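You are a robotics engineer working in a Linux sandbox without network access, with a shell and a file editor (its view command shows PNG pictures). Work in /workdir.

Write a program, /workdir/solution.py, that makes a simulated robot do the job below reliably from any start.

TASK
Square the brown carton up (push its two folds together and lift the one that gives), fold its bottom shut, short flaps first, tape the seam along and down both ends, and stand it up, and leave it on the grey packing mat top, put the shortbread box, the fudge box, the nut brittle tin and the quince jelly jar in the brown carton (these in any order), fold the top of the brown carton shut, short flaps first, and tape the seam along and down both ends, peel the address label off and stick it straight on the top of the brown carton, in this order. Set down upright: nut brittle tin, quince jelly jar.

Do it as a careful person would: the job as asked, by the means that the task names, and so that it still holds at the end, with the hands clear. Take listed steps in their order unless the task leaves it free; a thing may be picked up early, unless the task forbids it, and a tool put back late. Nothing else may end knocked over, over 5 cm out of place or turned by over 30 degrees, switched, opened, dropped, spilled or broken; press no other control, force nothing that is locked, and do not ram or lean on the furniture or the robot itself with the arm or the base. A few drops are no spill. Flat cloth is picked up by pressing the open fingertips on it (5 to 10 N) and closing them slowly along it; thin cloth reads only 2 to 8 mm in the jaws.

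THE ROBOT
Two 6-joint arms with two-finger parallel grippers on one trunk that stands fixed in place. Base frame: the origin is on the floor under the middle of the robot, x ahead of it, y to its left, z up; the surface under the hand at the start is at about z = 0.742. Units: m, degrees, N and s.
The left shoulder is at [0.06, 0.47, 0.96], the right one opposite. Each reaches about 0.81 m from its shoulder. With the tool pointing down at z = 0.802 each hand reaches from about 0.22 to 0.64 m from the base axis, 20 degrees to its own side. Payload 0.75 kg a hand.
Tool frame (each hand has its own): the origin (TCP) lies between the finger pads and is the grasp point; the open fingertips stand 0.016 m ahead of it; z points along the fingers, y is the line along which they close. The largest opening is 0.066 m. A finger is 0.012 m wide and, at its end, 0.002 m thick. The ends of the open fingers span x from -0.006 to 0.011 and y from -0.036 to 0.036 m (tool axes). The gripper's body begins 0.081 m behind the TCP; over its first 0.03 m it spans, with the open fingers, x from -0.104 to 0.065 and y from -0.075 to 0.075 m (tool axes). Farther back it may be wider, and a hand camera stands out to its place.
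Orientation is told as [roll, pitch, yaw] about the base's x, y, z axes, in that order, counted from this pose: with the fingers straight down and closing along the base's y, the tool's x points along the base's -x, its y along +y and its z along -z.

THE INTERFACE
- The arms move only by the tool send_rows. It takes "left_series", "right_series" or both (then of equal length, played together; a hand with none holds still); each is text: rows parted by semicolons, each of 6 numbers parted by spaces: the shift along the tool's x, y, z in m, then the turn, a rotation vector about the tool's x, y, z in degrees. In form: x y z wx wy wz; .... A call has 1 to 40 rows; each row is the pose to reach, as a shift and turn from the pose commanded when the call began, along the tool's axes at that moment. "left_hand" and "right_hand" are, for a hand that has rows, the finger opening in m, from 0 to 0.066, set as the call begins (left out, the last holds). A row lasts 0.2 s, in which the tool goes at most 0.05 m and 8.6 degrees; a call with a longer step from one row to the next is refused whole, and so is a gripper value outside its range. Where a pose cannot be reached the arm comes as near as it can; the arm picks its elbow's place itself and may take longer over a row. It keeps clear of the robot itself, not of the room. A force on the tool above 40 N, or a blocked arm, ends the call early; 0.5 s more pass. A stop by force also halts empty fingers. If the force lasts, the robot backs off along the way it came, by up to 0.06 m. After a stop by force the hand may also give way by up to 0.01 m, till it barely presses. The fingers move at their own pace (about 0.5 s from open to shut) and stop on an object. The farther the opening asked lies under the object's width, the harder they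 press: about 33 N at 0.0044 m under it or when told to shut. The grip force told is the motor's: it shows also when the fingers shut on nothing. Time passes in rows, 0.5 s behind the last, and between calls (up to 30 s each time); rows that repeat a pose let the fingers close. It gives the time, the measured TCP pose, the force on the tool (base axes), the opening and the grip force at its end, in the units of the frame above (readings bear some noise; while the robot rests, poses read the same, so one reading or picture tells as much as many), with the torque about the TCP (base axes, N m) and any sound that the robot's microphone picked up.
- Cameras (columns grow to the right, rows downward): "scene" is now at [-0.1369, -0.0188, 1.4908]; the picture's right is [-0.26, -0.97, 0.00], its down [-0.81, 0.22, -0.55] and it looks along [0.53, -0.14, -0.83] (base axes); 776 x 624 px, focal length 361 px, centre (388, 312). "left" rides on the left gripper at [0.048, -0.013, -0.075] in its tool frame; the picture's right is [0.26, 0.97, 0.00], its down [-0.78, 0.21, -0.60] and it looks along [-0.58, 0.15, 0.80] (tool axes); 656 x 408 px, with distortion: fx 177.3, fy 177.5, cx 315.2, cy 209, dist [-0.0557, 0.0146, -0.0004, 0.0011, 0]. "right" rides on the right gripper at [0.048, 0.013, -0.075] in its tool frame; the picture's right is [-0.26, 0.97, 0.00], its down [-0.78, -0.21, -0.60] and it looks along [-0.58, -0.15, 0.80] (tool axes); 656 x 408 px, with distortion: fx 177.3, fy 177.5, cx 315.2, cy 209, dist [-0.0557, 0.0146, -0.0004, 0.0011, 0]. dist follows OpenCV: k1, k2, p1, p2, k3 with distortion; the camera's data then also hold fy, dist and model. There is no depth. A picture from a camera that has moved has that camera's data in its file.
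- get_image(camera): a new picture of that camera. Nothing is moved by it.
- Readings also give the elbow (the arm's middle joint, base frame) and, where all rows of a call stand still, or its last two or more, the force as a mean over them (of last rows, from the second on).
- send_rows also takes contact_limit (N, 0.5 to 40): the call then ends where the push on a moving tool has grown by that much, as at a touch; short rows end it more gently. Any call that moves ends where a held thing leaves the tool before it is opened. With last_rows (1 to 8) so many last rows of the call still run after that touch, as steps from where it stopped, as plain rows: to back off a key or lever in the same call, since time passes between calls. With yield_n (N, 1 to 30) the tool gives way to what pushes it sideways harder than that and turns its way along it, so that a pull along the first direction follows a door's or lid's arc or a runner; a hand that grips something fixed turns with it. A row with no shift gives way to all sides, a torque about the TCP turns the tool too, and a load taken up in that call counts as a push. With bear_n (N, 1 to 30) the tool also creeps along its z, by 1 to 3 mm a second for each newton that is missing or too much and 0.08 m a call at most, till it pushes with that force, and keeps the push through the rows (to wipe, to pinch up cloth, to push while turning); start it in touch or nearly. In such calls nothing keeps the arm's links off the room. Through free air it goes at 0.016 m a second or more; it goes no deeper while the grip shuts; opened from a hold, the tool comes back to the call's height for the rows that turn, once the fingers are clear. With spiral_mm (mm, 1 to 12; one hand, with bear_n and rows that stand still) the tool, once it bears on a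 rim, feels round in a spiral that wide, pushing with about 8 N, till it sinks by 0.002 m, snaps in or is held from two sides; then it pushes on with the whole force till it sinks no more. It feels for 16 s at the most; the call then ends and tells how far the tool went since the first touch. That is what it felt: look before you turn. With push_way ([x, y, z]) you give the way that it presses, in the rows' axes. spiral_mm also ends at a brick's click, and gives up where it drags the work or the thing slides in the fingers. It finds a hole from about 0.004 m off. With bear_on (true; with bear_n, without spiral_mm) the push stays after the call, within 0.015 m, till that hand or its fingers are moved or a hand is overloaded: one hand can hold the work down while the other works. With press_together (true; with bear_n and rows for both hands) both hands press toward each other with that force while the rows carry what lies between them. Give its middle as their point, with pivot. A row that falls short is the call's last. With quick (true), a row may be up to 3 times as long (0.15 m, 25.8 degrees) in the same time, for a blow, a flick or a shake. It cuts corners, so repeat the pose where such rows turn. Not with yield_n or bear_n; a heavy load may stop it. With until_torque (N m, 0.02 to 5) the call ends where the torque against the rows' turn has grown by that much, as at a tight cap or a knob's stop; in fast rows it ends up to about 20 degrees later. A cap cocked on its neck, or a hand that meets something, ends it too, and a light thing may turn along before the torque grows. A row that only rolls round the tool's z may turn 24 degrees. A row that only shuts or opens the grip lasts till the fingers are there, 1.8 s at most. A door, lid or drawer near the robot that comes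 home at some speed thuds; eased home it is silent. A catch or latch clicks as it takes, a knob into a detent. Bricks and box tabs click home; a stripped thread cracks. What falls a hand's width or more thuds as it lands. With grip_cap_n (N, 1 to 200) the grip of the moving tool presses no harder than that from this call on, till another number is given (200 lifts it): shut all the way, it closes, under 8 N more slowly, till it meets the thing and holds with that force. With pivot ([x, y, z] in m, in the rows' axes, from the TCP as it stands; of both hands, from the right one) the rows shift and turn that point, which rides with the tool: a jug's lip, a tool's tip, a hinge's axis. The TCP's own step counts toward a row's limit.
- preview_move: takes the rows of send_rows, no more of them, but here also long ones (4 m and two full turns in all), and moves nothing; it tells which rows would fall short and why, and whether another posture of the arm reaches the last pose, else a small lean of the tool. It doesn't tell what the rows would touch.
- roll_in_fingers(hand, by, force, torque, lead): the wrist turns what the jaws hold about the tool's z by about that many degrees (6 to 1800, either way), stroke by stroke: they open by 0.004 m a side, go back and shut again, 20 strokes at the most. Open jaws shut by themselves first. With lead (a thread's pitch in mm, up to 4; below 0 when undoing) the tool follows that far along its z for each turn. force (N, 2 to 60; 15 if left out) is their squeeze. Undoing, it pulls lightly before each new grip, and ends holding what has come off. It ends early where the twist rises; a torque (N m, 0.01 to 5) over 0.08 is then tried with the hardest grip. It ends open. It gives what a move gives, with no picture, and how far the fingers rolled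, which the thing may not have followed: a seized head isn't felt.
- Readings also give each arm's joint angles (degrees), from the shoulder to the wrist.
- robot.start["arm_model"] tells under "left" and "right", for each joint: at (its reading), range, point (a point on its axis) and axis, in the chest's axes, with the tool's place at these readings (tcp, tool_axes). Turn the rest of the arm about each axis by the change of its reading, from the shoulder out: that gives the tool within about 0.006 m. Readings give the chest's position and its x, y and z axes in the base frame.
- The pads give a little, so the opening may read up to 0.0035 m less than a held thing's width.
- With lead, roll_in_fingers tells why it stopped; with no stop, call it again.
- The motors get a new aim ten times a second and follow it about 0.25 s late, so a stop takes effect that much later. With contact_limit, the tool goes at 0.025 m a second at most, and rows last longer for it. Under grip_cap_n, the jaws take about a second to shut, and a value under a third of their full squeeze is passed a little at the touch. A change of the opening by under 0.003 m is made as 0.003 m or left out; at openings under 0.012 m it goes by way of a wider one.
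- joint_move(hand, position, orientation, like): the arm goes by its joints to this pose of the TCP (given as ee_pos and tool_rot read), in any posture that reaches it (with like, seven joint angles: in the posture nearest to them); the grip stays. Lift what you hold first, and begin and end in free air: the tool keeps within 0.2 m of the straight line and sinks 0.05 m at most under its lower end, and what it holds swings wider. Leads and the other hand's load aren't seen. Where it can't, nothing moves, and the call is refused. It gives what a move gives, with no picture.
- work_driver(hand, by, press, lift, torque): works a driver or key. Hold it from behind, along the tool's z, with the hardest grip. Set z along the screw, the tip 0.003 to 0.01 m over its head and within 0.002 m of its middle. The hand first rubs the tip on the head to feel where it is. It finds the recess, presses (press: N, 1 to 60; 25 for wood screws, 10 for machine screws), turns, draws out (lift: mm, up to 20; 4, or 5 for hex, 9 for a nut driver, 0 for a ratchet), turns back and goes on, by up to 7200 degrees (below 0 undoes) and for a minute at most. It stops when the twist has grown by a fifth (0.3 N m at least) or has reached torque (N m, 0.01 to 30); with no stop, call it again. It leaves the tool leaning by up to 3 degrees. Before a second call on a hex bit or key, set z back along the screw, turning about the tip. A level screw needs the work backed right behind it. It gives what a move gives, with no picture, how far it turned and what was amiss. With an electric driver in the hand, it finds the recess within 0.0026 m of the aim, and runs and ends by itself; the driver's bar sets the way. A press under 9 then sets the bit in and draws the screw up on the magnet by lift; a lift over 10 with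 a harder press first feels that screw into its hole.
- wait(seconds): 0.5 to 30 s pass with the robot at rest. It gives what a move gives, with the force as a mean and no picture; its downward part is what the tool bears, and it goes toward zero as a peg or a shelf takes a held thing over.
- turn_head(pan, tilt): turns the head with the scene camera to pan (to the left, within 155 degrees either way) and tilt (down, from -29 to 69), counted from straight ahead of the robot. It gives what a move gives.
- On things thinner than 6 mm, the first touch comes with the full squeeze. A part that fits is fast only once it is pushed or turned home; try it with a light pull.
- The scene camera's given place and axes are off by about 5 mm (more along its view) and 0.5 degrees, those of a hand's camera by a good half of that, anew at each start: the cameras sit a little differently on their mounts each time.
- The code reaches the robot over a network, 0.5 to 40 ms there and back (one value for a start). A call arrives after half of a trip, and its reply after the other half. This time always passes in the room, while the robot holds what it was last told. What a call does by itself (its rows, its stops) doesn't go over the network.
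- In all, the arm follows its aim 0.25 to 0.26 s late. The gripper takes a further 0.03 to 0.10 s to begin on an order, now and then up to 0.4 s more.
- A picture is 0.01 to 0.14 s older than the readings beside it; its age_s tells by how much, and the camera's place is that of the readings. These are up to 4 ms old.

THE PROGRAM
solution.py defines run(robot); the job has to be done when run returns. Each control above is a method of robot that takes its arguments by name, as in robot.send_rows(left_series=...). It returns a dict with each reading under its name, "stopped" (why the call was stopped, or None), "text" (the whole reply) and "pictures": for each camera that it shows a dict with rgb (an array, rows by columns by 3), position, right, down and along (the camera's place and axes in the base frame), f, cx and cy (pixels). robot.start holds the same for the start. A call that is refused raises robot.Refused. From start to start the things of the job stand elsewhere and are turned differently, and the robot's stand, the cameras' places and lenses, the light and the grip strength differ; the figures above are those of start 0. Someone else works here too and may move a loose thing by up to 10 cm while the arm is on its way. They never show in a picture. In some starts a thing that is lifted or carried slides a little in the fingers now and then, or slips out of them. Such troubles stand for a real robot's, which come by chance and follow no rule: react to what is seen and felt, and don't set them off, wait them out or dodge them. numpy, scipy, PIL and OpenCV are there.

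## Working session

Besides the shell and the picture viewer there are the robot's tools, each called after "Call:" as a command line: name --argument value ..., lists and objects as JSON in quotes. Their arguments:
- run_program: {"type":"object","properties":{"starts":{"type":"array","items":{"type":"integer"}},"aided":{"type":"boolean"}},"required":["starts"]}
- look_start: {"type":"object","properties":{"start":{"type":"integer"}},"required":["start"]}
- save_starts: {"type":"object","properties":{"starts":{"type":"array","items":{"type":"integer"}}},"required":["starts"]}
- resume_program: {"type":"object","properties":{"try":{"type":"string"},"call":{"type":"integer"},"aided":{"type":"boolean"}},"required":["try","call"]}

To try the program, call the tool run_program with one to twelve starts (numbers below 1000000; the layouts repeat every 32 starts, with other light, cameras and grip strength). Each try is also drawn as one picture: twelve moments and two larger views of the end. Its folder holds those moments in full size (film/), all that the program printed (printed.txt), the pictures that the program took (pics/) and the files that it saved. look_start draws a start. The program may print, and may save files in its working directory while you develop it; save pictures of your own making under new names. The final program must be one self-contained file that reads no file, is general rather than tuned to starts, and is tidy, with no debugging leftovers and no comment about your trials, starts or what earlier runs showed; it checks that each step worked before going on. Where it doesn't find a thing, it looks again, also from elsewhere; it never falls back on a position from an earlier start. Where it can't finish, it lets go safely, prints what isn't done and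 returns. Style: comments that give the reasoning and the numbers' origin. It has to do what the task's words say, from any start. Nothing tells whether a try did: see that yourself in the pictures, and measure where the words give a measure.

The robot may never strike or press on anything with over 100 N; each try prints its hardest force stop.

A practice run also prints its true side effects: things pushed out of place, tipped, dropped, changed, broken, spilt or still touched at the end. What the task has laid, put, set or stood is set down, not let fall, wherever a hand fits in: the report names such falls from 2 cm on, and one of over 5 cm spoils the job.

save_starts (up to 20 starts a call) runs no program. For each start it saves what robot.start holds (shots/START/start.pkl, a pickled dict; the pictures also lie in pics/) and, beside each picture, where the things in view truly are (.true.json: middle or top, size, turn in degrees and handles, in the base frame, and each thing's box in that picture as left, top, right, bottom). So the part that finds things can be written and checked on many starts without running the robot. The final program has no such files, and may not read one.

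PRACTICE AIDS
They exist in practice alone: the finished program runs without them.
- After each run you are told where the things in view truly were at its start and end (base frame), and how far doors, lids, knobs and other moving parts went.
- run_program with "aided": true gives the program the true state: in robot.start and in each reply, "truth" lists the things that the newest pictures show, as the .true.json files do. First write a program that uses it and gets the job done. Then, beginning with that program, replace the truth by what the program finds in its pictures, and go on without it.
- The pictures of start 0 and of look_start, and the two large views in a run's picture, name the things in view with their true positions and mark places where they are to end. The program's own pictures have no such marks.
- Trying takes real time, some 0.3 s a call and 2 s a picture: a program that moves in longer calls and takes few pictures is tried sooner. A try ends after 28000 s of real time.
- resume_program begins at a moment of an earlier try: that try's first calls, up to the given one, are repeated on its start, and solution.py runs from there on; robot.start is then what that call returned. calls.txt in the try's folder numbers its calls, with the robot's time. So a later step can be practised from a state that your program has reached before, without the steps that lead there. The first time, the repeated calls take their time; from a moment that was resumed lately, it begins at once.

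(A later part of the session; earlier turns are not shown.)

View /workdir/tmp/m.png

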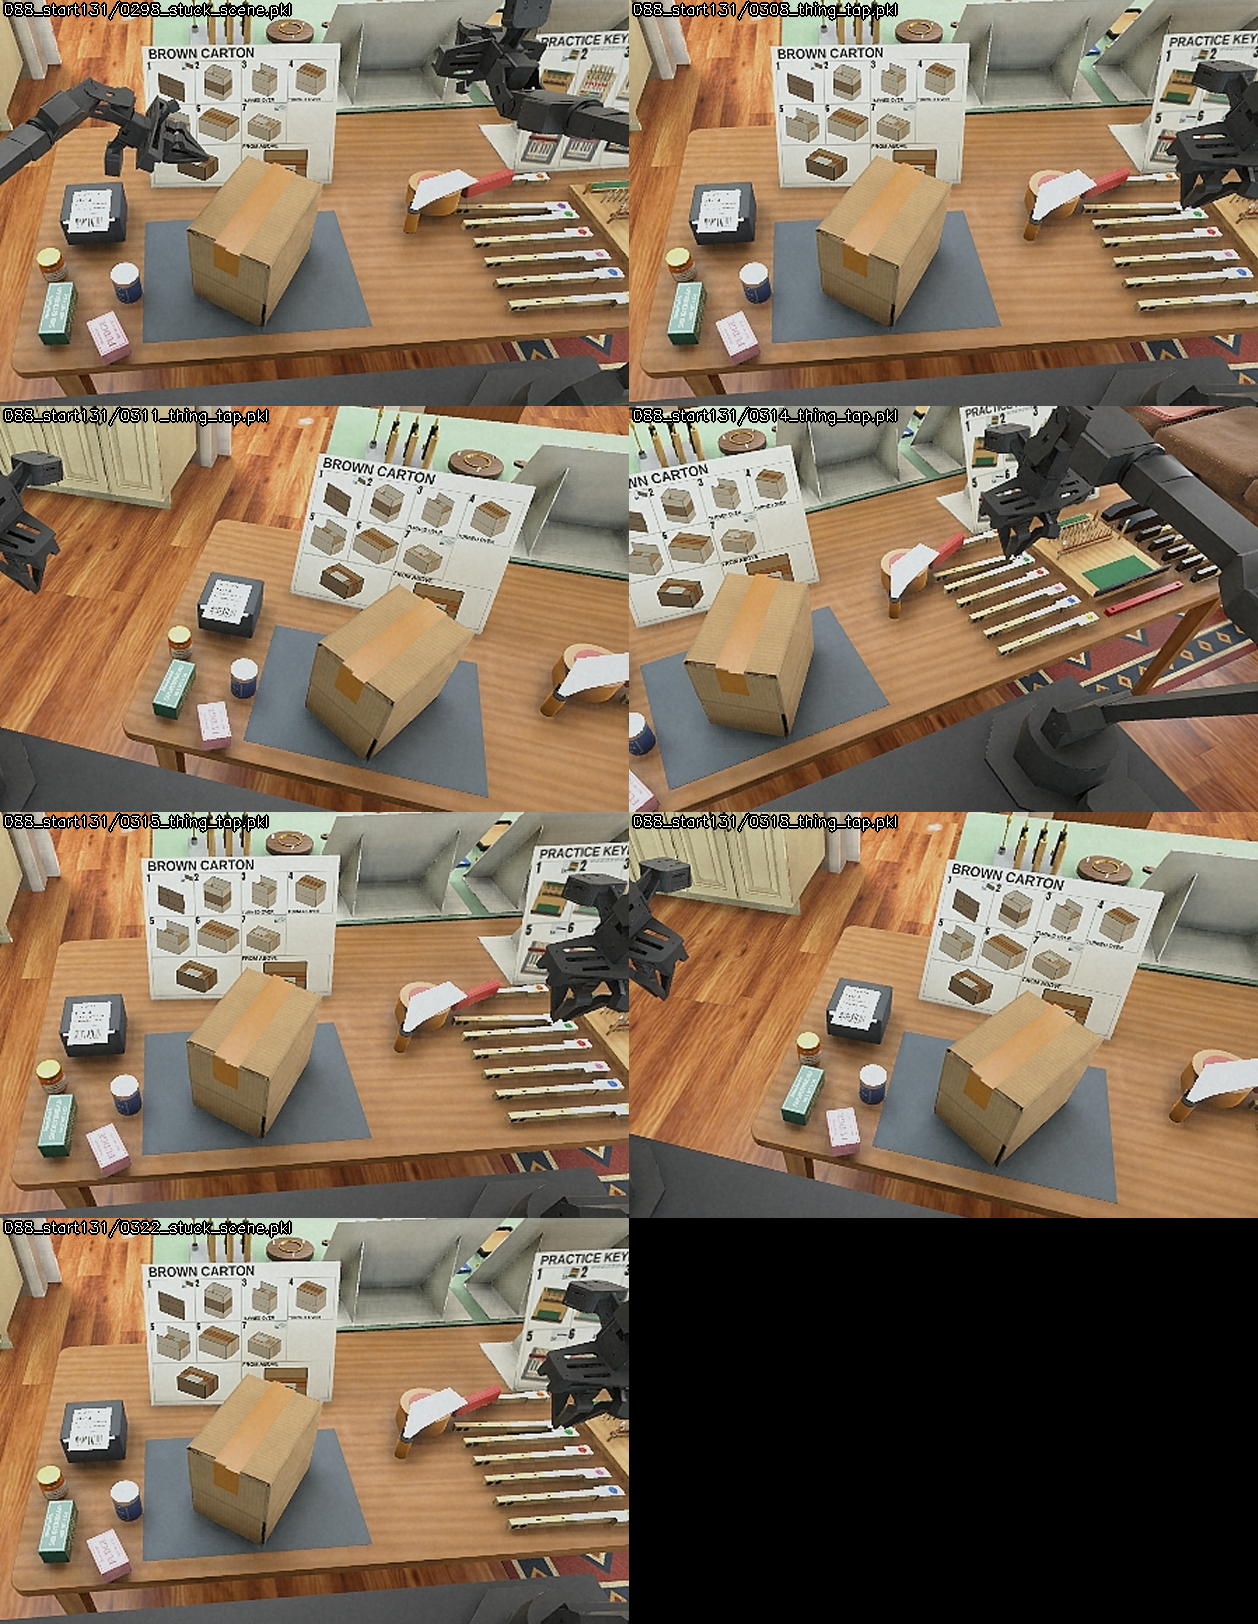

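```bash
cd /workdir && ./lg 156 'MARK 10' 200 130 | grep -v "thing \|room" | cut -c1-120 | awk 'NR>6' | head -110
```

```text
#647 down | r e[2 -0 0] F[-3 -2 1] w3
#651 SEE c[451 -135 794] yaw140 zt0 sk92 f[-54 74 -50 79 90 90 90 90] shown .40 
--- sub 10 call 652 t 1054 real 1999
#655 SEE c[451 -136 794] yaw140 zt0 sk92 f[-54 74 -51 79 90 90 90 90] shown .39 
#658 wedge | l e[-1 -1 -1] F[-5 4 1] w0 r e[1 -0 2] F[1 -0 5] w65
#659 left | l e[-14 -7 -4] F[-2 5 6] w0 r e[1 -0 1] F[-0 -0 5] w65
#661 left | l e[-3 -1 -0] F[1 -2 9] w0 r e[0 -1 1] F[1 -0 -3] w40
jump right 2 .023 .000
#665 right | l e[-2 -1 -0] F[1 0 11] w0 r e[0 -1 -1] F[-5 -1 8] w0
#671 holding | l e[-3 -0 -0] F[2 -2 13] w66 r e[2 0 -1] F[-2 -1 6] w0
#674 SEE c[450 -136 794] yaw140 zt0 sk92 f[91 89 93 90 90 90 90 90] shown .34 
#677 recheck tape gun [530 -408 28] score .22 
#679 recheck tape gun [531 -408 28] score .15 
#682 grip | l e[-3 -0 -0] F[0 -1 14] w66 r e[-0 -0 -0] F[3 -1 4] w22
swung [-92 25] 19.9
#695 st [-166 50 105 0 0 0] [-167 -4 51 105 1] m.36 F[0 0 -8] 
#699 st [-138 -40 112 0 0 0] [-140 -1 -40 112 1] m.35 F[-5 -1 -1] 
#701 st [-126 4 112 4 0 0] [-129 21 -12 105 -9] m.32 F[-5 -0 -2] rip
#703 st [-100 20 62 0 0 0] [-93 -7 15 64 0] m.36 F[7 2 -9] 
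#705 st [-100 13 62 1 -10 0] [-92 -9 11 61 2] m.37 F[1 0 7] snap, rip
#707 st [-87 13 62 1 -10 0] [-79 -3 11 62 1] m.37 F[2 1 8] rip
#709 st [-58 13 62 1 -10 0] [-60 -3 11 60 2] m.37 F[5 1 -0] 
#711 st [-30 13 62 1 -10 0] [-32 -3 11 60 2] m.37 F[4 2 0] rip, rip
#715 st [0 13 57 1 -10 0] [-4 -2 11 54 2] m.38 F[1 -1 4] rip
#717 st [30 13 52 1 -10 0] [24 -0 10 48 1] m.38 F[-2 -3 4] rip, rip
#719 st [60 13 47 1 -10 0] [54 0 10 42 1] m.38 F[-2 -4 4] rip, rip
#721 st [85 13 43 1 -10 0] [79 0 10 37 1] m.38 F[-1 -5 4] rip
#723 st [108 13 40 1 -10 0] [100 -3 9 34 1] m.37 F[-2 -4 3] rip
#725 st [113 13 40 1 -10 0] [105 -1 9 35 1] m.37 F[-1 -6 2] 
#727 pressed | l e[-2 -1 1] F[3 -2 17] w0 r e[4 -1 -6] F[-0 -3 1] w24
#729 st [114 17 30 0 0 0] [118 6 7 33 1] m.36 F[-1 -5 -1] 
#731 st [135 17 6 0 0 0] [139 3 8 10 1] m.34 F[-0 -6 -1] 
#733 st [133 -4 13 0 0 0] [135 -0 -14 15 2] m.36 F[1 5 -8] 
#735 st [127 -4 13 -4 0 6] [125 6 -23 18 2] m.37 F[-1 6 -11] 
#737 st [127 -4 13 -6 0 12] [124 1 -36 22 2] m.33 F[-3 4 -9] rip
#739 st [127 -4 13 -9 0 22] [125 -13 -35 22 4] m.35 F[-4 4 -9] 
#741 st [127 -14 16 -9 0 22] [125 -11 -36 23 4] m.34 F[-6 -1 -0] 
#743 st [127 -27 20 -9 0 22] [125 -3 -44 26 3] m.33 F[-5 4 -1] rip
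#745 st [127 -40 24 -9 0 22] [126 -5 -57 31 3] m.36 F[-6 9 -8] snap, rip
#747 torn | l e[-2 -0 1] F[1 -1 18] w0 r e[1 2 1] F[1 7 -6] w26
#753 gun down | l e[1 -0 8] F[2 -1 -2] w0 r e[-0 -1 1] F[-1 -0 6] w22
#758 TAPE scene ..#############
#762 TAPE hand ..#############
#766 TAPE hand ..#############
STUCK 766 shut and tape the top the strip of tape has a gap
heard snap
#768 SEE c[449 -136 794] yaw140 zt0 sk92 f[90 90 90 90 90 90 90 90] shown .29 
#772 recheck tape gun [539 -402 28] score .28 
#774 recheck tape gun [538 -402 28] score .22 
#776 grip | r e[-1 -1 -1] F[1 0 5] w22
#785 holding | l e[-2 1 0] F[-2 4 14] w66
#786 SEE c[449 -136 794] yaw140 zt0 sk92 f[90 90 90 90 90 90 90 90] shown .28 
#789 recheck tape gun [518 -408 28] score .22 
#791 recheck tape gun [519 -408 28] score .16 
#793 grip | l e[-2 0 0] F[-1 2 13] w66 r e[-0 -0 -1] F[1 -1 4] w22
swung [-91 25] 20.5
#806 st [-166 50 105 0 0 0] [-165 -2 52 105 1] m.36 F[-0 -0 -9] 
#810 st [-138 -40 112 0 0 0] [-140 -2 -42 112 1] m.35 F[-5 -1 -1] 
#812 st [-126 6 112 4 0 0] [-133 -11 9 106 -3] m.16 F[-4 -0 -1] rip
#814 st [-100 20 62 0 0 0] [-93 46 14 62 -9] m.36 F[6 3 -6] 
#816 st [-100 13 62 1 -10 0] [-85 -11 11 61 0] m.37 F[2 1 5] rip
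#818 st [-87 13 62 1 -10 0] [-70 -7 11 61 1] m.37 F[1 1 8] rip
#820 st [-58 13 62 1 -10 0] [-51 -8 11 60 2] m.36 F[5 2 -0] rip
#822 st [-30 13 62 1 -10 0] [-23 -4 11 60 1] m.37 F[4 3 -1] rip
#826 st [0 13 57 1 -10 0] [1 -3 11 52 2] m.38 F[1 -1 4] rip, rip
#828 st [30 13 52 1 -10 0] [35 0 10 47 1] m.39 F[-1 -5 3] rip
#830 st [60 13 47 1 -10 0] [62 -1 10 42 1] m.39 F[-1 -4 3] rip
#832 st [85 13 43 1 -10 0] [88 -1 9 37 1] m.39 F[-1 -4 4] rip, rip
#834 st [108 13 40 1 -10 0] [110 -3 9 34 2] m.37 F[-0 -4 4] 
#836 st [115 13 40 1 -10 0] [178 3 -49 56 2] m.37 F[-1 -5 -2] 
#838 pressed | l e[-1 -0 1] F[-2 1 18] w0 r e[3 -4 -15] F[-1 -4 -2] w24
#840 st [114 17 30 0 0 0] [156 -1 -17 42 3] m.37 F[0 1 -10] 
#842 st [135 17 6 0 0 0] [161 2 -26 19 3] m.35 F[1 -5 0] 
#844 st [133 -4 13 0 0 0] [161 -1 -44 24 3] m.36 F[0 6 -9] 
#846 st [127 -4 13 -4 0 17] [120 -3 4 9 4] m.32 F[-0 6 -10] rip
#848 st [127 -4 13 -6 0 15] [106 -3 10 8 2] m.33 F[1 1 -4] 
#850 st [127 -4 13 -9 0 11] [94 -5 10 9 3] m.35 F[1 5 -7] 
TAPE the tape gun has caught on the carton
STUCK 852 shut and tape the top the tape gun has caught on the carton
heard snap
#858 gun down | l e[0 0 -0] F[1 -0 17] w0 r e[1 -0 0] F[1 -0 5] w22
#866 SEE c[450 -136 794] yaw139 zt0 sk92 f[90 90 90 90 90 90 90 90] shown .29 
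#871 holding | l e[-1 2 -0] F[-2 3 14] w66
#872 SEE c[450 -136 794] yaw140 zt0 sk92 f[90 90 90 90 90 90 90 90] shown .27 
#875 recheck tape gun [532 -403 28] score .23 
#877 recheck tape gun [533 -403 28] score .16 
#879 grip | l e[-1 2 -0] F[-1 2 14] w66 r e[1 1 -1] F[-2 -0 3] w22
swung [-91 25] 20.1
#892 st [-166 50 105 0 0 0] [-165 -4 51 105 1] m.35 F[1 0 -8] 
#896 st [-138 -40 112 0 0 0] [-140 1 -40 111 1] m.36 F[-6 -2 -1] 
#898 st [-126 6 112 4 0 0] [-124 -22 8 108 -1] m.10 F[-5 -1 -1] rip
#901 st [-100 20 62 0 0 0] [-88 45 14 63 -9] m.36 F[5 2 -7] 
#903 st [-100 13 62 1 -10 0] [-85 -11 11 61 1] m.37 F[1 1 5] rip
#905 st [-87 13 62 1 -10 0] [-68 -7 11 61 1] m.37 F[-0 1 10] rip
#907 st [-58 13 62 1 -10 0] [-51 -6 11 59 1] m.37 F[4 1 -0] rip
#909 st [-30 13 62 1 -10 0] [-23 -4 11 59 1] m.37 F[5 3 -0] rip
#913 st [0 13 57 1 -10 0] [2 -3 10 52 1] m.38 F[1 -1 5] rip, rip
#915 st [30 13 52 1 -10 0] [33 -2 10 47 1] m.39 F[-2 -5 4] rip
#917 st [60 13 47 1 -10 0] [62 -2 10 41 1] m.38 F[-1 -4 4] rip, rip
#919 st [85 13 43 1 -10 0] [87 -1 9 37 1] m.37 F[-1 -4 3] rip
#921 st [108 13 40 1 -10 0] [108 -2 10 33 1] m.37 F[-1 -5 2] rip
#923 st [117 13 40 1 -10 0] [177 4 -45 55 2] m.37 F[-1 -5 -3] 
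#925 pressed | l e[-1 0 1] F[3 -1 17] w0 r e[3 -3 -15] F[-1 -3 -3] w24
#927 st [114 17 30 0 0 0] [153 -0 -15 41 3] m.38 F[0 0 -10] 
#929 st [135 17 6 0 0 0] [160 1 -24 18 3] m.37 F[1 -6 -2] 
#931 st [133 -4 13 0 0 0] [159 -0 -40 23 3] m.36 F[1 5 -9] 
#933 st [127 -4 13 -4 0 15] [122 -3 3 10 4] m.35 F[0 5 -9] 
#935 st [127 -4 13 -6 0 14] [120 -1 5 10 2] m.35 F[-2 5 -4] 
#937 st [127 -4 13 -9 0 12] [90 -6 10 8 3] m.33 F[1 4 -8] 
TAPE the tape gun has caught on the carton
```

```bash
cd /workdir && for d in runs/088_* runs/086_start10[27]; do awk -v d=${d##*start} '/swung/{g=$NF} /st \[-126 /{f=$0; sub(/^[^]]*\] /,"",f); sub(/ m0/," m",f); n=2; next} n>0&&/ st /{n--; if(n==0){s=($0~/snap/)?"SNAP":""; print d, g, substr(f,1,70), s}}' $d/log.txt; done | sed -E 's/F\[[^]]*\]//' | sort -k2 -n | cut -c1-75; ./lg 131 'STOP 91' 8 110 | tail -4; grep -l "heard: thud" runs/08[0-6]*/log.txt; ls runs/08[34]_*/views | grep -i "tap" | head -20 | tr '\n' ' '
```

```text
102 19.9 [-127 11 -12 106 -5] [-127 12 -14 105 -5] m.37  rip 
102 19.9 [-132 -8 -5 104 -4] [-129 7 -12 105 -7] m.19  rip, rip 
156 19.9 [-129 21 -12 105 -9] m.32  rip SNAP
102 20.0 [-124 2 4 108 -5] [-124 1 1 108 -5] m.37  rip, rip, rip 
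156 20.1 [-124 -22 8 108 -1] m.10  rip 
102 20.2 [-128 14 -15 105 -8] [-127 17 -16 105 -8] m.34  rip 
102 20.4 [-126 5 -10 107 -4] [-126 8 -12 106 -4] m.34  rip, rip 
156 20.5 [-133 -11 9 106 -3] m.16  rip 
156 20.6 [-128 8 -10 106 -4] m.35  rip, rip 
143 21.6 [-125 5 -7 107 -4] m.35  rip, rip 
143 22.0 [-128 5 -14 105 -5] m.35  rip, rip 
141 23.7 [-129 15 -12 105 -8] m.34  rip, rip 
131 24.1 [-127 6 -9 106 -3] m.36  rip, rip, rip 
141 24.2 [-127 13 -10 106 -5] m.34  rip, rip 
107 24.6 [-128 8 -11 106 -6] [-129 11 -14 106 -6] m.32  rip, rip 
107 25.3 [-127 1 -9 106 -5] [-129 4 -13 105 -6] m.31  rip, rip 
107 25.5 [-127 7 -11 105 -4] [-127 9 -14 105 -4] m.34  rip, rip 
153 25.8 [-128 15 -12 106 -8] m.33  rip, rip 
153 26.0 [-128 10 -11 106 -4] m.33  rip, rip 
145 27.0 [-132 -1 -17 104 -3] m.32  rip, rip 
145 27.3 [-132 -0 -13 105 -1] m.33  rip, rip 
129 31.3 [-124 2 -11 108 -0] m.33  rip, rip 
129 32.1 [-128 4 -14 106 -4] m.32  rip, rip 
140 32.3 [-128 8 -16 105 -4] m.32  rip, rip 
154 32.3 [-130 -4 -14 105 -2] m.31  rip, rip 
152 32.5 [-130 8 -13 105 -4] m.36  rip, rip 
154 32.5 [-125 5 -12 106 -1] m.32  rip, rip 
140 32.6 [-127 3 -12 106 -1] m.31  rip, rip 
150 32.6 [-128 1 -14 106 -2] m.34  rip, rip 
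149 32.8 [-128 0 -13 106 -2] m.35  rip, rip 
149 33.0 [-126 -0 -11 107 -0] m.33  rip, rip 
150 33.2 [-129 0 -13 106 -2] m.35  rip, rip 
152 33.3 [-126 6 -10 107 -1] m.35  rip, rip 
#97 under .7443 | l e[-1 -2 3] F[-0 1 0] w0 r e[0 0 0] F[-5 -2 6] w59
#98 th10 | l e[4 2 3] F[-1 3 1] w0 r e[1 -9 -8] F[0 -2 -6] w60
#99 th40 | l e[10 7 3] F[1 3 2] w0 r e[7 -13 -4] F[-3 -5 -3] w60
#100 SEE c[555 -113 783] yaw-103 zt90 sk30 f[0 0 0 0 0 0 0 0] shown .25 
runs/082_start79/log.txt
runs/083_start72/log.txt
runs/084_start71/log.txt
runs/084_start72/log.txt
runs/084_start82/log.txt
runs/084_start83/log.txt
runs/084_start87/log.txt
runs/084_start91/log.txt
0056_thing_tap.pkl 0059_thing_tap.pkl 0068_thing_tap.pkl 0062_thing_tap.pkl 0053_thing_tap.pkl 0053_thing_tap.pkl 0065_thing_tap.pkl 0053_thing_tap.pkl 0053_thing_tap.pkl 0056_thing_tap.pkl 0065_thing_tap.pkl 0071_thing_tap.pkl 0053_thing_tap.pkl 0149_thing_tap.pkl 0162_thing_tap.pkl 0059_thing_tap.pkl 0140_thing_tap.pkl 0153_thing_tap.pkl 0059_thing_tap.pkl 0130_recheck_tap.pkl 
```

```bash
cd /workdir && grep -h "thing tape\|STUCK\|resumed" runs/083_*/log.txt runs/084_*/log.txt | cut -c1-120 | head -30; ls -d runs/08[34]_*; for d in runs/088_*; do grep -h -A9 pressed $d/log.txt | grep " st \[127" | awk -v d=${d##*start} '{z=$11; r=($0~/rip/)?"r":""; s=($0~/snap/)?"S":""; printf "%s%s%s ", z, r, s} END{print d}'; done
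```

```text
#56 thing tape gun [600 -532 16] score 0.89 err[-3 3 1]
#59 thing tape gun [542 -481 8] score 0.90 err[-1 2 1]
#68 thing tape gun [491 -486 6] score 0.92 err[-2 1 -0]
#62 thing tape gun [532 -546 -0] score 0.90 err[-7 3 1]
#53 thing tape gun [461 -351 5] score 0.86 err[-4 1 0]
#53 thing tape gun [491 -570 4] score 0.87 err[-1 2 1]
#65 thing tape gun [533 -528 10] score 0.89 err[-7 1 -1]
#53 thing tape gun [494 -462 3] score 0.86 err[-2 1 0]
#53 thing tape gun [577 -406 354] score 0.90 err[-3 1 -0]
#56 thing tape gun [538 -597 351] score 0.89 err[-2 2 1]
-0.2 -1.1 -0.6 -0.9 -0.1 12.8 36.1 98.6 STUCK 82 x the left hand cannot reach [ 0.385 -0.17   0.762] [ 67.  90.  12. -20
#65 thing tape gun [484 -483 9] score 0.89 err[-3 1 0]
#71 thing tape gun [492 -563 5] score 0.86 err[-5 2 0]
STUCK 75 x the nut brittle tin is not where it was
#53 thing tape gun [601 -532 16] score 0.89 err[-2 2 1]
STUCK 142 square the carton up the left hand has no way to carry the carton
#149 thing tape gun [601 -532 16] score 1.09 err[-1 2 1]
STUCK 155 square the carton up the left hand has no way to carry the carton
#162 thing tape gun [601 -532 16] score 1.09 err[-2 2 1]
STUCK 168 square the carton up the left hand has no way to carry the carton
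#59 thing tape gun [543 -481 8] score 0.89 err[-0 2 1]
STUCK 133 square the carton up the left hand has no way to carry the carton
#140 thing tape gun [543 -481 8] score 1.10 err[-1 1 1]
STUCK 146 square the carton up the left hand has no way to carry the carton
#153 thing tape gun [543 -481 8] score 1.10 err[-0 1 1]
STUCK 159 square the carton up the left hand has no way to carry the carton
#59 thing tape gun [492 -485 6] score 0.91 err[-2 2 -0]
#139 thing tape gun [492 -487 17] score 1.10 err[-3 2 1]
STUCK 162 x dropped
STUCK 168 x stopped in row 21 (right hand): the force on the tool passed its limit at 50 N (the readings are from after 
runs/083_start65
runs/083_start66
runs/083_start71
runs/083_start72
runs/083_start78
runs/083_start79
runs/083_start82
runs/083_start83
runs/083_start87
runs/083_start88
runs/083_start91
runs/083_start93
runs/084_start65
runs/084_start66
runs/084_start71
runs/084_start72
runs/084_start78
runs/084_start79
runs/084_start82
runs/084_start83
runs/084_start87
runs/084_start88
runs/084_start91
runs/084_start93
-8r -8 -8 -17 -31r -46r -9r -10 -23r -28 -37 -54rS 129
-11r -11 -11 -16 -26r -46r 131
-10r -10 -13 -15 -27r -45r -10r -11 -12 -19r -41r -53rS 140
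-9r -9 -10 -14 -29r -46r -8 -26r -43r -40 -40 -51rS 141
-9r -9 -8 -12 -33r -46r -10r -30r -36 -38r -40r -55rS 143
-10r -10 -6 -11 -30r -47r -8 -8r -26r -34 -39r -46 145
-9r -10 -11 -19r -30 -45r -11 -12r -23r -28 -36 -50r 149
-9r -9 -12 -17 -30r -45r -10r -13 -24r -24 -36 -50r 150
-10r -9 -9 -18r -33 -44r -8 -10r -11 -26r -38r -50rS 152
-8r -9 -8 -14 -30r -48r -9r -21r -31 -32 -43r -51rS 153
-10r -12 -12 -14 -31r -42r -8 -10r -17r -22 -36r -47 154
-10r -24r -37 -35 -36 -48r -23 -36r -35 -36 -44r -57rS 4r 10 10 3 5 10 156
```

```bash
cd /workdir && grep -n "def tape_stations" -A 75 dev/steps.py | head -150
```

```text
784:def tape_stations(last_rake, rock, drift=0.0):
785-    """The roller's way up the far wall, along the seam toward the robot and down the near wall, by parts.
786-
787-    Each station is (along the seam, above the lid, rake, push along the seam, push upward, rock, aside). The tape
788-    takes from about 6 N on, and the rakes keep the roll, the blade and the hand off the carton. Before
789-    that force is reached the handle rocks in the jaws, so on the walls the hand keeps rocking it further, by up to `rock` degrees.
790-    On the far wall that lets the roller sink and swing to the left, so it is aimed higher and by `drift` to the right.
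791-    The long flaps end 6 mm short of the far edge: the roller comes down beyond that step, and hops once to be sure.
792-    """
793-    edge, r = LONG / 2 + BOARD, ROLLER_RADIUS
794-    wall, peak = edge + r, 0.0007 * rock - 0.008
795-
796-    def near(out, z, push=0.0):
797-        """As nearly end on as can be, while the hand goes no lower than at the last station."""
798-        return wall + out, z, max(3, last_rake - (z + 0.04) / 0.0032), -push, 0, 0.08 * max(0, rock - 10) * push
799-
800-    return {
801-        "approach": [(-wall - 0.04, 0.05, 105, 0, 0), (-wall - 0.012, -0.04, 112, 0, 0)],
802-        "far wall": [(-wall, -0.04, 112, 4, 1, 0, 0.3 * drift), (-wall, -0.04, 114, 7, 2, 0.45 * rock - 4, 0.6 * drift),
803-                     (-wall, peak, 114, 7, 2, rock - 4, drift), (-wall, peak - 0.002, 112, 4, 0, 0, drift)],
804-        "corner": [(-wall - 0.004, 0.004, 112, 0, 0), (-edge - 0.006, r + 0.008, 105, 0, 0), (-0.1, r + 0.007, 62, 0, 0)],
805-        "landing": [(-0.1, r, 62, 0.5, -6), (-0.1, r, 62, 1, -10)],
806-        "hop": [(-0.099, r + 0.006, 62, 0, 0), (-0.087, r + 0.006, 62, 0, 0), (-0.087, r, 62, 1, -10)],
807-        "first half": [(s, r, 62, 1, -10) for s in (-0.058, -0.03)],
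808-        "second half": [(s, r, np.interp(s, (-0.03, 0.1), (62, 40)), 1, -10) for s in (0, 0.03, 0.06, 0.085, edge - 0.006)],
809-        "near edge": [(edge, r + 0.004, 30, 0, 0), near(0.008, r + 0.004), near(0.006, -0.004)],
810-        "near wall": [near(0, z, push) for z, push in ((-0.004, 4), (-0.004, 6.5), (-0.004, 9), (-0.014, 9), (-0.027, 9), (-0.04, 9))],
811-        "away": [(wall + 0.012, -0.04, last_rake + 6, 0, 0), (edge + 0.05, 0, 45, 0, 0), (edge + 0.06, 0.07, 45, 0, 0)]}
812-
813-
814-def gun_at(carton, hold, s, z, rake, along, up, rock=0.0, aside=0.0):
815-    """The hand's pose for a station; `rake` is how far the handle is raised from the way of travel."""
816-    top, seam = carton.lid()
817-    force = along * seam + up * EZ
818-    x, y = -seam * cos(rake) - EZ * sin(rake), EZ * cos(rake) - seam * sin(rake)
819-    p, R = put(top + s * seam + z * EZ + aside * np.cross(EZ, seam), np.column_stack([x, y, np.cross(x, y)]), ROLLER)
820-    across = R @ unit(np.cross(ROLLER - GUN_GRIP, EZ))
821-    give = np.interp(force @ across, (-7, -4, 4, 7), (-0.014, -0.004, 0.004, 0.014))  # the first 4 degrees of rocking
822-    gun = placed((p + give * across + 0.0003 * force, R), put(GUN_GRIP, rz(-np.sign(give) * rock), GUN_GRIP))
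823-    return pushing(placed(gun, hold), force, roller_in(hold))
824-
825-
826-def roller_in(hold):
827-    return relative(hold, (ROLLER, np.eye(3)))[0]
828-
829-
830-def see_hold(b, prior):
831-    """How the gun sits in the hand, if that can be seen: a gun matches by about 0.35, chance by 0.18 at most."""
832-    if not 0.017 < b.opening("right") < 0.03:
833-        raise Stuck("the tape gun is not in the hand as it should be")
834-    view = look(b, "right")
835-    view.pose, view.free[:] = relative(b.pose("right"), view.pose), 1
836-    hold, match = find_hold(view, prior)
837-    note('hold', b, view, hold, match)
838-    return hold if match > 0.22 else None
839-
840-
841-def unrocked(hold):
842-    """The hold as it will be with nothing pushing on the gun."""
843-    return hold[0], hold[1] @ rz(heading(hold[1][0]))
844-
845-
846-def plan_taping(b):
847-    """Holding the gun out, the shoulder stalls at a load of 1.59; the gun weighs 0.58 of the gripper."""
848-    def tape_the_seam(last_rake):
849-        return [gun_at(b.carton, GUN_HOLD, *station) for part in tape_stations(last_rake, 20).values() for station in part]
850-
851-    def load(pose):
852-        q = solve_joints("right", *pose)
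853-        return shoulder_load("right", q) + 0.58 * (placed(pose, relative(GUN_HOLD, (np.zeros(3), DOWN)))[0] - SHOULDER["right"]) @ flat(q[0])
854-
855-    plan = b.choose("right", tape_the_seam, product((3, 8, 14, 19, 24, 28, 32)), [b.carton], enough=2, least=-10)
856-    return {"right": plan._replace(room=min(plan.room + 8 - plan.option[0] / 5, 150 * (1.52 - max(load(pose[:2]) for pose in plan.route[:8]))))}
857-
858-
859-def tape_seam(b, helping):
```

```bash
cd /workdir && grep -n "def tape_seam" -A 135 dev/steps.py; cat dev/main.py
```

```text
859:def tape_seam(b, helping):
860-    """One strip over the shut end. The left hand holds it, and goes on along `helping` once half the strip is stuck."""
861-    carton, plan = b.carton, plan_taping(b)["right"]
862-    top, seam = carton.lid()
863-    across = np.cross(EZ, seam)
864-    hold, last, aside, ahead = GUN_HOLD, None, 0.0, 0.0
865-
866-    def roll(*stations, in_the_air=False):
867-        """Gives the roller's place. The gun shifts in the fingers with every push, so the hand's camera keeps track of it."""
868-        nonlocal hold, last, aside
869-        last, aimed_at = stations[-1], carton.but(centre=carton.centre + aside * across + ahead * seam)
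870-        b.move("right", *[gun_at(aimed_at, hold, *station) for station in stations], step=0.005 if any(last[3:5]) else 0.012, swing=4)
871-        if in_the_air:
872-            b.settle("right", within=0.002)  # the arm sags by a centimetre and more under the gun
873-        seen = see_hold(b, hold) or hold
874-        hold, roller = unrocked(seen), b.where("right", roller_in(seen)) - top; note('station', b, carton, hold, (*last, 0)[:6])
875-        aside = np.clip(aside - 0.5 * roller @ across, -0.01, 0.01)  # the soft arm drifts off the seam
876-        if np.linalg.norm(b.lag("right")) > 0.04 and not FAKE:
877-            raise Stuck("the tape gun has caught on the carton")
878-        return roller
879-
880-    def roll_slowly(part, **options):
881-        return [roll(station, **options) for station in parts[part]][-1]
882-
883-    def tear_off():
884-        b.shift("right", 0.12 * across)
885-
886-    take_gun(b)
887-    # The weaker the grip, the further it has to be rocked for the same force; more still after a strip that did not take.
888-    rock = np.interp(b.now["right_finger_force"], (25, 33, 41), (20, 11, 8)) + 3 * carton.strips
889-    parts = tape_stations(*plan.option, rock, 0.0009 * rock + 0.005 * bool(b.packed))
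890-    try:
891-        hold = unrocked(see_hold(b, hold) or hold)
892-        b.jump("right", *gun_at(carton, hold, *parts["approach"][0])[:2], like=plan.posture)
893-        roll_slowly("approach", in_the_air=True)
894-        ahead = np.clip(roll(*parts["far wall"]) @ seam - parts["far wall"][-1][0] - 0.002, 0, 0.012)  # the push may move the carton
895-        roll(*parts["corner"], in_the_air=True)
896-        roll(*parts["landing"])
897-        roll(*parts["hop"])
898-        roll_slowly("first half")
899-        b.move("left", helping[0], step=0.01)
900-        b.move("left", helping[1])
901-        # The strip snaps if over 50 mm of it hang free round the corner, so what the roller has stayed behind is made up.
902-        s, *rest = parts["second half"][-1]
903-        roll((s + np.clip(s + ahead - 0.003 - roll_slowly("second half") @ seam, 0, 0.014), *rest))
904-        # The light carton would slide from the push on its near wall.
905-        b.move("left", *helping[2:4], jaws=0.0)
906-        b.move("left", *helping[4:], step=0.005); show(b, 'pressed')
907-        # The roller sinks by 3.1 mm for each degree that the handle gives, and the push would be lost with it.
908-        more = (-0.006 - roll_slowly("near edge")[2]) / 0.0031
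909-        for *station, planned in parts["near wall"]:
910-            more = np.clip(more, -planned, rock + 2 - planned)
911-            more += (station[1] - 0.005 - roll((*station, planned + more))[2]) / 0.0031
912-    except Stuck as trouble:
913-        log('TAPE', trouble)
914-        if last and b.opening("right") > 0.015:
915-            b.move("right", gun_at(carton, GUN_HOLD, 1.2 * last[0], 0.09, np.clip(last[2], 45, 105), 0, 0), step=0.02)
916-            tear_off()
917-        raise
918-    b.move("right", *[gun_at(carton, hold, s + ahead, *rest) for s, *rest in parts["away"]])
919-    tear_off(); show(b, 'torn')
920-    b.move("left", helping[3], helping[2])
921-    lay_gun(b)
922-    park(b, "left")
923-
924-
925-def tape_spots(carton):
926-    """Points (with their normals) that the strip has to cover: down the far and the near wall, then along the lid."""
927-    top, seam = carton.lid()
928-    return ([(top + way * (LONG / 2 + BOARD) - depth * EZ, way) for way in (-seam, seam) for depth in (0.017, 0.029)]
929-            + [(top + s * seam, EZ) for s in np.linspace(-0.095, 0.095, 11)])
930-
931-
932-def peer_at(b, point, normal):
933-    """A hand's view of a spot on the seam, between or beyond its open fingers; None if neither gets there."""
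934-    seam, sprung = b.carton.lid()[1], b.carton.folded(45, 0, 2)
935-    width = point + np.outer((-0.04, 0, 0.04), np.cross(seam, EZ))
936-
937-    def look_at_the_tape(side, rise, far, turned, tilt, roll):
938-        camera = point + far * (flat(heading(normal if normal[2] < 0.5 else -seam) + side) * cos(rise) + EZ * sin(rise))
939-        return [put(camera, aim(heading(point - SHOULDER[hand]) + turned, tilt, roll), CAMERA_AT[hand])]
940-
941-    def sees(option):
942-        p, R = look_at_the_tape(*option)[0]
943-        rays = (width - p) @ R - CAMERA_AT[hand]
944-        at_fingers = CAMERA_AT[hand] + rays * 0.065 / np.maximum(-rays[:, :1], 0.001)
945-        return unit(rays[1]) @ CAMERA_ALONG[hand] > cos(35) and ((np.abs(at_fingers[:, 1]) < 0.028) | (at_fingers[:, 2] > 0.05)).all()
946-
947-    for hand in HANDS[::-1]:
948-        options = filter(sees, product((0, 25, -25, 50, -50), (45, 55), (0.19, 0.23), (0, 45, -45, 90, -90), (10, 30, 50), range(-165, 180, 15)))
949-        try:
950-            plan = choose(hand, look_at_the_tape, options, [sprung, *b.around()], 8, 3, [sprung, *b.around()])
951-        except NoWay:
952-            continue
953-        b.begin(hand, plan)
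954-        b.grip(hand, 0.066)
955-        view = look(b, hand)
956-        park(b, hand)
957-        return view
958-    return None
959-
960-
961-def bare_spots(b):
962-    """Where the strip is missing. The head does not see the far wall, so a hand looks at what is left in doubt."""
963-    view = look(b)
964-    b.carton = find_carton(view, b.mat, [b.carton])[0]
965-    bare = without_tape(view, b.carton, tape_spots(b.carton)); note('tape', b, view, 'scene', b.carton, bare)
966-    for _ in range(2):
967-        if bare and (view := peer_at(b, *bare[0])):
968-            bare = without_tape(view, b.carton, bare); note('tape', b, view, 'hand', b.carton, bare)
969-    return bare
970-
971-
972-# ---------------------------------------------------------------- turning the carton over
973-
974-def plan_steering(b, target):
975-    """The squared carton slides to `target` caged at two opposite corners between the open fingers."""
976-    carton, plans = b.carton, {}
977-    way = [(pose.centre, pose.R) for pose in (carton, target)]
978-    first = max(range(4), key=lambda i: unit(carton.corner(i) - carton.centre) @ flat(105))
979-    for hand, i in (("left", first), ("right", first + 2)):
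980-        inward, diagonal = carton.yaw + 45 + 90 * i, unit(carton.centre - carton.corner(i))
981-
982-        def steer_the_carton(tilt, turned):
983-            R = aim(inward + turned, tilt)
984-            beside, on = (relative(way[0], put(carton.corner(i) + depth * flat(inward) + 0.01 * EZ, R, fingertip())) for depth in (-0.015, 0.02))
985-            return ([raised(placed(way[0], beside), 0.14), placed(way[0], beside), placed(way[0], on)]
986-                    + [pushing(placed(frame, on), 4 * frame[1] @ carton.R.T @ diagonal) for frame in way]
987-                    + [placed(way[1], beside), raised(placed(way[1], beside), 0.14)])
988-        plans[hand] = b.choose(hand, steer_the_carton, product((50, 60, 40, 70), (0, 10, -10)), [carton, target])
989-    return plans
990-
991-
992-def steer(b, target):
993-    if b.carton.is_near(target, 0.008, 3):
994-        return


# ---------------------------------------------------------------- the job
# Each stage starts from what was last seen, so it can simply be run again after a mishap.
# The places and turns that are tried first are those where both wrists have the most room.

def survey(b):
    if b.mat is None:
        calibrate(b)
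    b.carton = lying(*b.mat[:2], -90, 2)
    b.expected = see_carton(b, *[b.carton.moved(*b.mat[:2], yaw) for yaw in (-115, -65)])
    see_things(b, *SIZES)
    for name in SIZES:
        whereabouts(b, name)
    b.gun_home = b.things["tape gun"]


def clear_the_mat(b):
    """Goods before or behind the mat would be out of reach behind the standing carton, and those close beside it in its way."""
    spread_out = on_end(0.45, -0.14, -20, legs=0).folded(-54, 0, 1, 2, 3)

    def harmless(thing):
        return thing.foot[1] > b.mat[1] + 0.2 and gap_to(thing, [spread_out]) > 0.012

    for name in GOODS if b.mishaps < 4 else ():  # what will not be moved now may not be in the way after all
        if not harmless(whereabouts(b, name)):
            move_aside(b, b.things[name], harmless)


def on_its_flaps(b):
    return places(b, on_end(0, 0, -90, 90), 0.46, -0.13, (-95, -105, -115))


def open_up(b):
    def plan_standing_up(trial):
        return plan_carry(supposing(trial, opened(trial.carton)), on_end(0.45, min(-0.16, trial.carton.centre[1]), -110, 90), [2], ["right"])

    def plan_getting_there(trial):
        return {} if trial.carton is b.carton or b.carton.skew < 15 else plan_carry(b, trial.carton, [2])

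    # Within 15 degrees of square will do: folding the flaps does the rest. The carton is not
    # dragged exactly, so it is aimed at a roomy place, and the longer that takes the less room has to do.
    planners = plan_opening, plan_standing_up, plan_getting_there
    for moves in range(7):
        if b.carton.skew > (74 if moves < 5 else 66):
            return
        place = b.carton
        if room_at(b, place, planners, b.things) < 3 - moves:
            grids = places(b, place, 0.48, -0.16, (-112, -120, -104)) + places(b, place, 0.47, -0.175, (-112, -116, -108))
            place = best_place(b, [place] + grids, *planners, enough=5)
        if b.carton.is_near(place, 0.006, 2.5):
            open_flat(b, 123 if moves < 3 else 0)
        elif b.carton.skew < 15:
            drag_flat(b, place)
        else:
            carry(b, place, plan_carry(b, place, [2]))
    if b.carton.skew < 66:
        raise Stuck("the carton does not stay square")


def stand_on_flaps(b):
    if not b.carton.upright:
        place = best_place(b, [place.but(skew=b.carton.skew) for place in on_its_flaps(b)], plan_short_folds, lambda trial: plan_carry(b, trial.carton, [2]))
        carry(b, place, plan_carry(b, place, [2]))
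    if not b.carton.upright:
        raise Stuck("the carton does not stand")


def short_flaps(b):
    if b.carton.flaps[[1, 3]].min() < 50:
        slide(b, best_place(b, [b.carton] + places(b, b.carton, 0.46, -0.1, (-90, -100, -80)), plan_short_folds))
        fold_short_flaps(b)
    if b.carton.flaps[[1, 3]].min() < 50:
        raise Stuck("a short flap still stands open")


def steer_for(b, options, *planners):
    steer(b, best_place(b, options, *planners, lambda trial: {} if trial.carton is b.carton else plan_steering(b, trial.carton)))


def plan_taping_when_shut(b):
    return {"left": plan_hold(b), **plan_taping(supposing(b, b.carton.folded(90, 0, 1, 2, 3)))}


def hold_for_taping(b):
    steer_for(b, [b.carton] + places(b, b.carton, 0.44, -0.13, (-36, -44, -30)), plan_taping_when_shut)
    return hold_shut(b, plan_hold(b))


def tape_down(b, helping):
    """Tape the held end and check the strip. A second strip need only turn each corner, and after a third the job goes on."""
    b.carton = b.carton.folded(90, 0, 1, 2, 3)
    if see_carton(b).flaps[[0, 2]].min() < 75:
        raise Stuck("a long flap is not held down")
    shut = b.carton = b.expected = b.carton.folded(90, 0, 1, 2, 3)
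    tape_seam(b, helping)
    b.carton = shut.but(strips=shut.strips + 1)
    bare = bare_spots(b)
    if sum(normal[2] for _, normal in bare) > 7:
        b.carton, b.expected = shut.but(strips=0), shut.folded(45, 0, 2).but(strips=0)
        raise Stuck("the tape does not hold the flaps")
    b.expected = b.carton
    if b.carton.strips < 3 and any(b.carton.strips < 2 or point[2] > shut.lid()[0][2] - 0.02 for point, _ in bare):
        raise Stuck("the strip of tape has a gap")
    if bare:
        print("The tape may be short in places.")


def shut_bottom(b):
    ready_gun(b)
    if b.carton.flaps[[0, 2]].min() < 42:
        planners = [plan_long_folds, plan_taping_when_shut, lambda trial: plan_crease(trial, 1), lambda trial: plan_crease(trial, 3)]
        place = best_place(b, [b.carton] + places(b, b.carton, 0.45, -0.11, (-32, -38, -24)), *planners)
        slide(b, place, (0, 2))
        for i in (1, 3):
            if b.carton.flaps[i] < 92 and b.carton.flaps[[0, 2]].max() < 25:
                crease(b, i)
        slide(b, best_place(b, [b.carton, b.carton.moved(*place.centre[:2], place.yaw)], *planners[:2]), (0, 2))
        fold_long_flaps(b)
    if b.carton.flaps[[0, 2]].min() < 40:
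        raise Stuck("a long flap still stands open")
    tape_down(b, hold_for_taping(b))


def shut_top(b):
    ready_gun(b)
    if b.carton.flaps[[0, 2]].min() > 75:
        return tape_down(b, hold_for_taping(b))
    slide(b, best_place(b, [b.carton] + places(b, b.carton, 0.44, -0.13, (-36, -30, -40)), plan_closing, plan_taping_when_shut), (0, 2))
    return tape_down(b, close_top(b))


def turn_over(b):
    if b.carton.upright and b.carton.flaps[0] > 45:
        steer_for(b, [b.carton] + places(b, b.carton, 0.45, -0.11, (-12, -5, -20)), plan_tumble)
        tumble(b)
    if not b.carton.upright:
        if b.carton.flaps[0] > 45:
            b.carton = b.expected = b.carton.from_other_end()
        flaps = [i for i in range(4) if b.carton.wall(i)[2][2] > -0.5]
        standing = b.carton.but(R=turn(90 * np.cross(b.carton.R[:, 2], EZ)) @ b.carton.R).grounded()
        place = best_place(b, places(b, standing, 0.45, -0.13, (-20, -30, -10)), lambda trial: plan_carry(b, trial.carton, flaps),
                           lambda trial: plan_spreading(trial, (1, 3)))
        carry(b, place, plan_carry(b, place, flaps))
    if not b.carton.upright or b.carton.flaps[0] > 45:
        raise Stuck("the carton does not stand on its bottom")


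def spread_flaps(b):
    for flaps in ((1, 3), (0, 2)):
        if b.carton.flaps[list(flaps)].max() > -30:
            slide(b, best_place(b, [b.carton] + places(b, b.carton, 0.45, -0.13, (-20, -30, -10)), lambda trial: plan_spreading(trial, flaps)))
            spread(b, flaps)
    if b.carton.flaps[:4].max() > -30:
        # A flap fits well edge on wherever it stands, so look again from the angle at which it should rest.
        b.carton = b.carton.folded(-54, 0, 1, 2, 3)
        b.expected = see_carton(b)
    if b.carton.flaps[:4].max() > -30 and b.mishaps < 2:
        raise Stuck("a flap still stands up")


def pack(b):
    if not b.packed:
        slide(b, b.carton.moved(b.mat[0] - 0.01, np.clip(-0.25, b.mat[1] - 0.095, b.mat[1] + 0.095), -15))
    see_things(b, *[name for name in GOODS if name not in b.packed])
    for _ in range(4 * len(GOODS)):
        if len(b.packed) == len(GOODS):
            snap(b, 'packed', 'scene')
            return
        pack_one(b)
    raise Stuck("the goods do not get into the carton")


def on_mat(b, carton, margin=0.0):
    corners = np.array([carton.corner(i) for i in range(4)]) - (*b.mat[:2], 0)
    return (np.abs(corners @ rz(b.mat[2]))[:, :2] < MAT_HALF - BOARD - margin).all()


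def label(b):
    def plan_labelling(trial):
        plans = plan_sticking(trial, *(b.pinch or peel.option[2::2]))
        return {**plans, "left": plans["left"]._replace(room=plans["left"].room - 3)}  # the label needs room too

    if not b.pinch and (not b.label_laid or on_feeder(b)):
        peel = plan_peeling(b)
        options = [b.carton] + places(b, b.carton, b.mat[0], -0.13, (-25, -15, -35))
        steer_for(b, sorted(options, key=lambda place: not on_mat(b, place)), plan_labelling, lambda trial: {"left": plan_peeling(trial)})
        peel_label(b, plan_peeling(b))
    plans = {"right": plan_dabbing(b)}
    if b.pinch:
        plans = plan_sticking(b, *b.pinch)
        lay_label(b, plans)
    else:
        take_positions(b, plans, b.carton)
    dab(b, plans["right"], 0, 0.022, 0.045)
    b.shift("right", 0.1 * EZ)
    finish(b); show(b, 'stuck', 'address label')
    middle, seam = label_spot(b.carton)
    if whiteness(b, middle + np.array([s * seam + y * np.cross(seam, EZ) for s in np.linspace(-0.045, 0.045, 7) for y in (-0.03, 0.03)])) < 0.3:
        raise Stuck("the label is not on the lid")


def tidy_up(b):
    if not on_mat(b, b.carton):
        options = places(b, b.carton, *b.mat[:2] + (0, 0.06), b.carton.yaw + vec(0, 10, -10))
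        steer_for(b, [place for place in options if on_mat(b, place, 0.008)])
    see_things(b, "tape gun")
    place_gun(b, b.gun_home, 0.015, (-10, 10))
    if not on_mat(b, b.carton):
        raise Stuck("the carton is not all on the mat")


STAGES = (("find everything", survey), ("make room", clear_the_mat), ("square the carton up", open_up),
          ("stand it bottom up", stand_on_flaps),
          ("fold the bottom's short flaps", short_flaps), ("shut and tape the bottom", shut_bottom),
          ("stand it on its bottom", turn_over), ("open its top", spread_flaps), ("pack the goods", pack),
          ("fold the top's short flaps", short_flaps), ("shut and tape the top", shut_top),
          ("stick the label on", label), ("tidy up", tidy_up))


GOES = 6


def recover(b):
    withdraw(b)
    if b.carton:
        expected = b.expected or b.carton
        b.expected = see_carton(b, expected, b.carton.but(flaps=(b.carton.flaps + expected.flaps) / 2))
        see_things(b, *[name for name in SIZES if name not in b.packed])


def work_at(b, what, stage):
    """Several goes at a stage, each after a fresh look at everything; whether one of them worked."""
    b.mishaps = 0
    while b.mishaps < GOES:
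        try:
            if b.mishaps:
                recover(b)
            stage(b)
            return True
        except (Stuck, b.robot.Refused) as trouble:
            print("Could not %s: %s." % (what, trouble)); log('STUCK', b.robot.n, what, str(trouble)[:150]); snap(b, 'stuck', 'scene')
            b.mishaps += 1
    return False


def run(robot):
    b = Body(robot)
    for done, (what, stage) in enumerate(STAGES):
        if not work_at(b, what, stage):
            print("Not done: %s." % ", ".join(what for what, _ in STAGES[done:]))
            try:
                withdraw(b)
            except (Stuck, robot.Refused) as trouble:
                print("The arms stay where they are: %s." % trouble)
            return
    print("The carton is packed, taped and labelled.")
```

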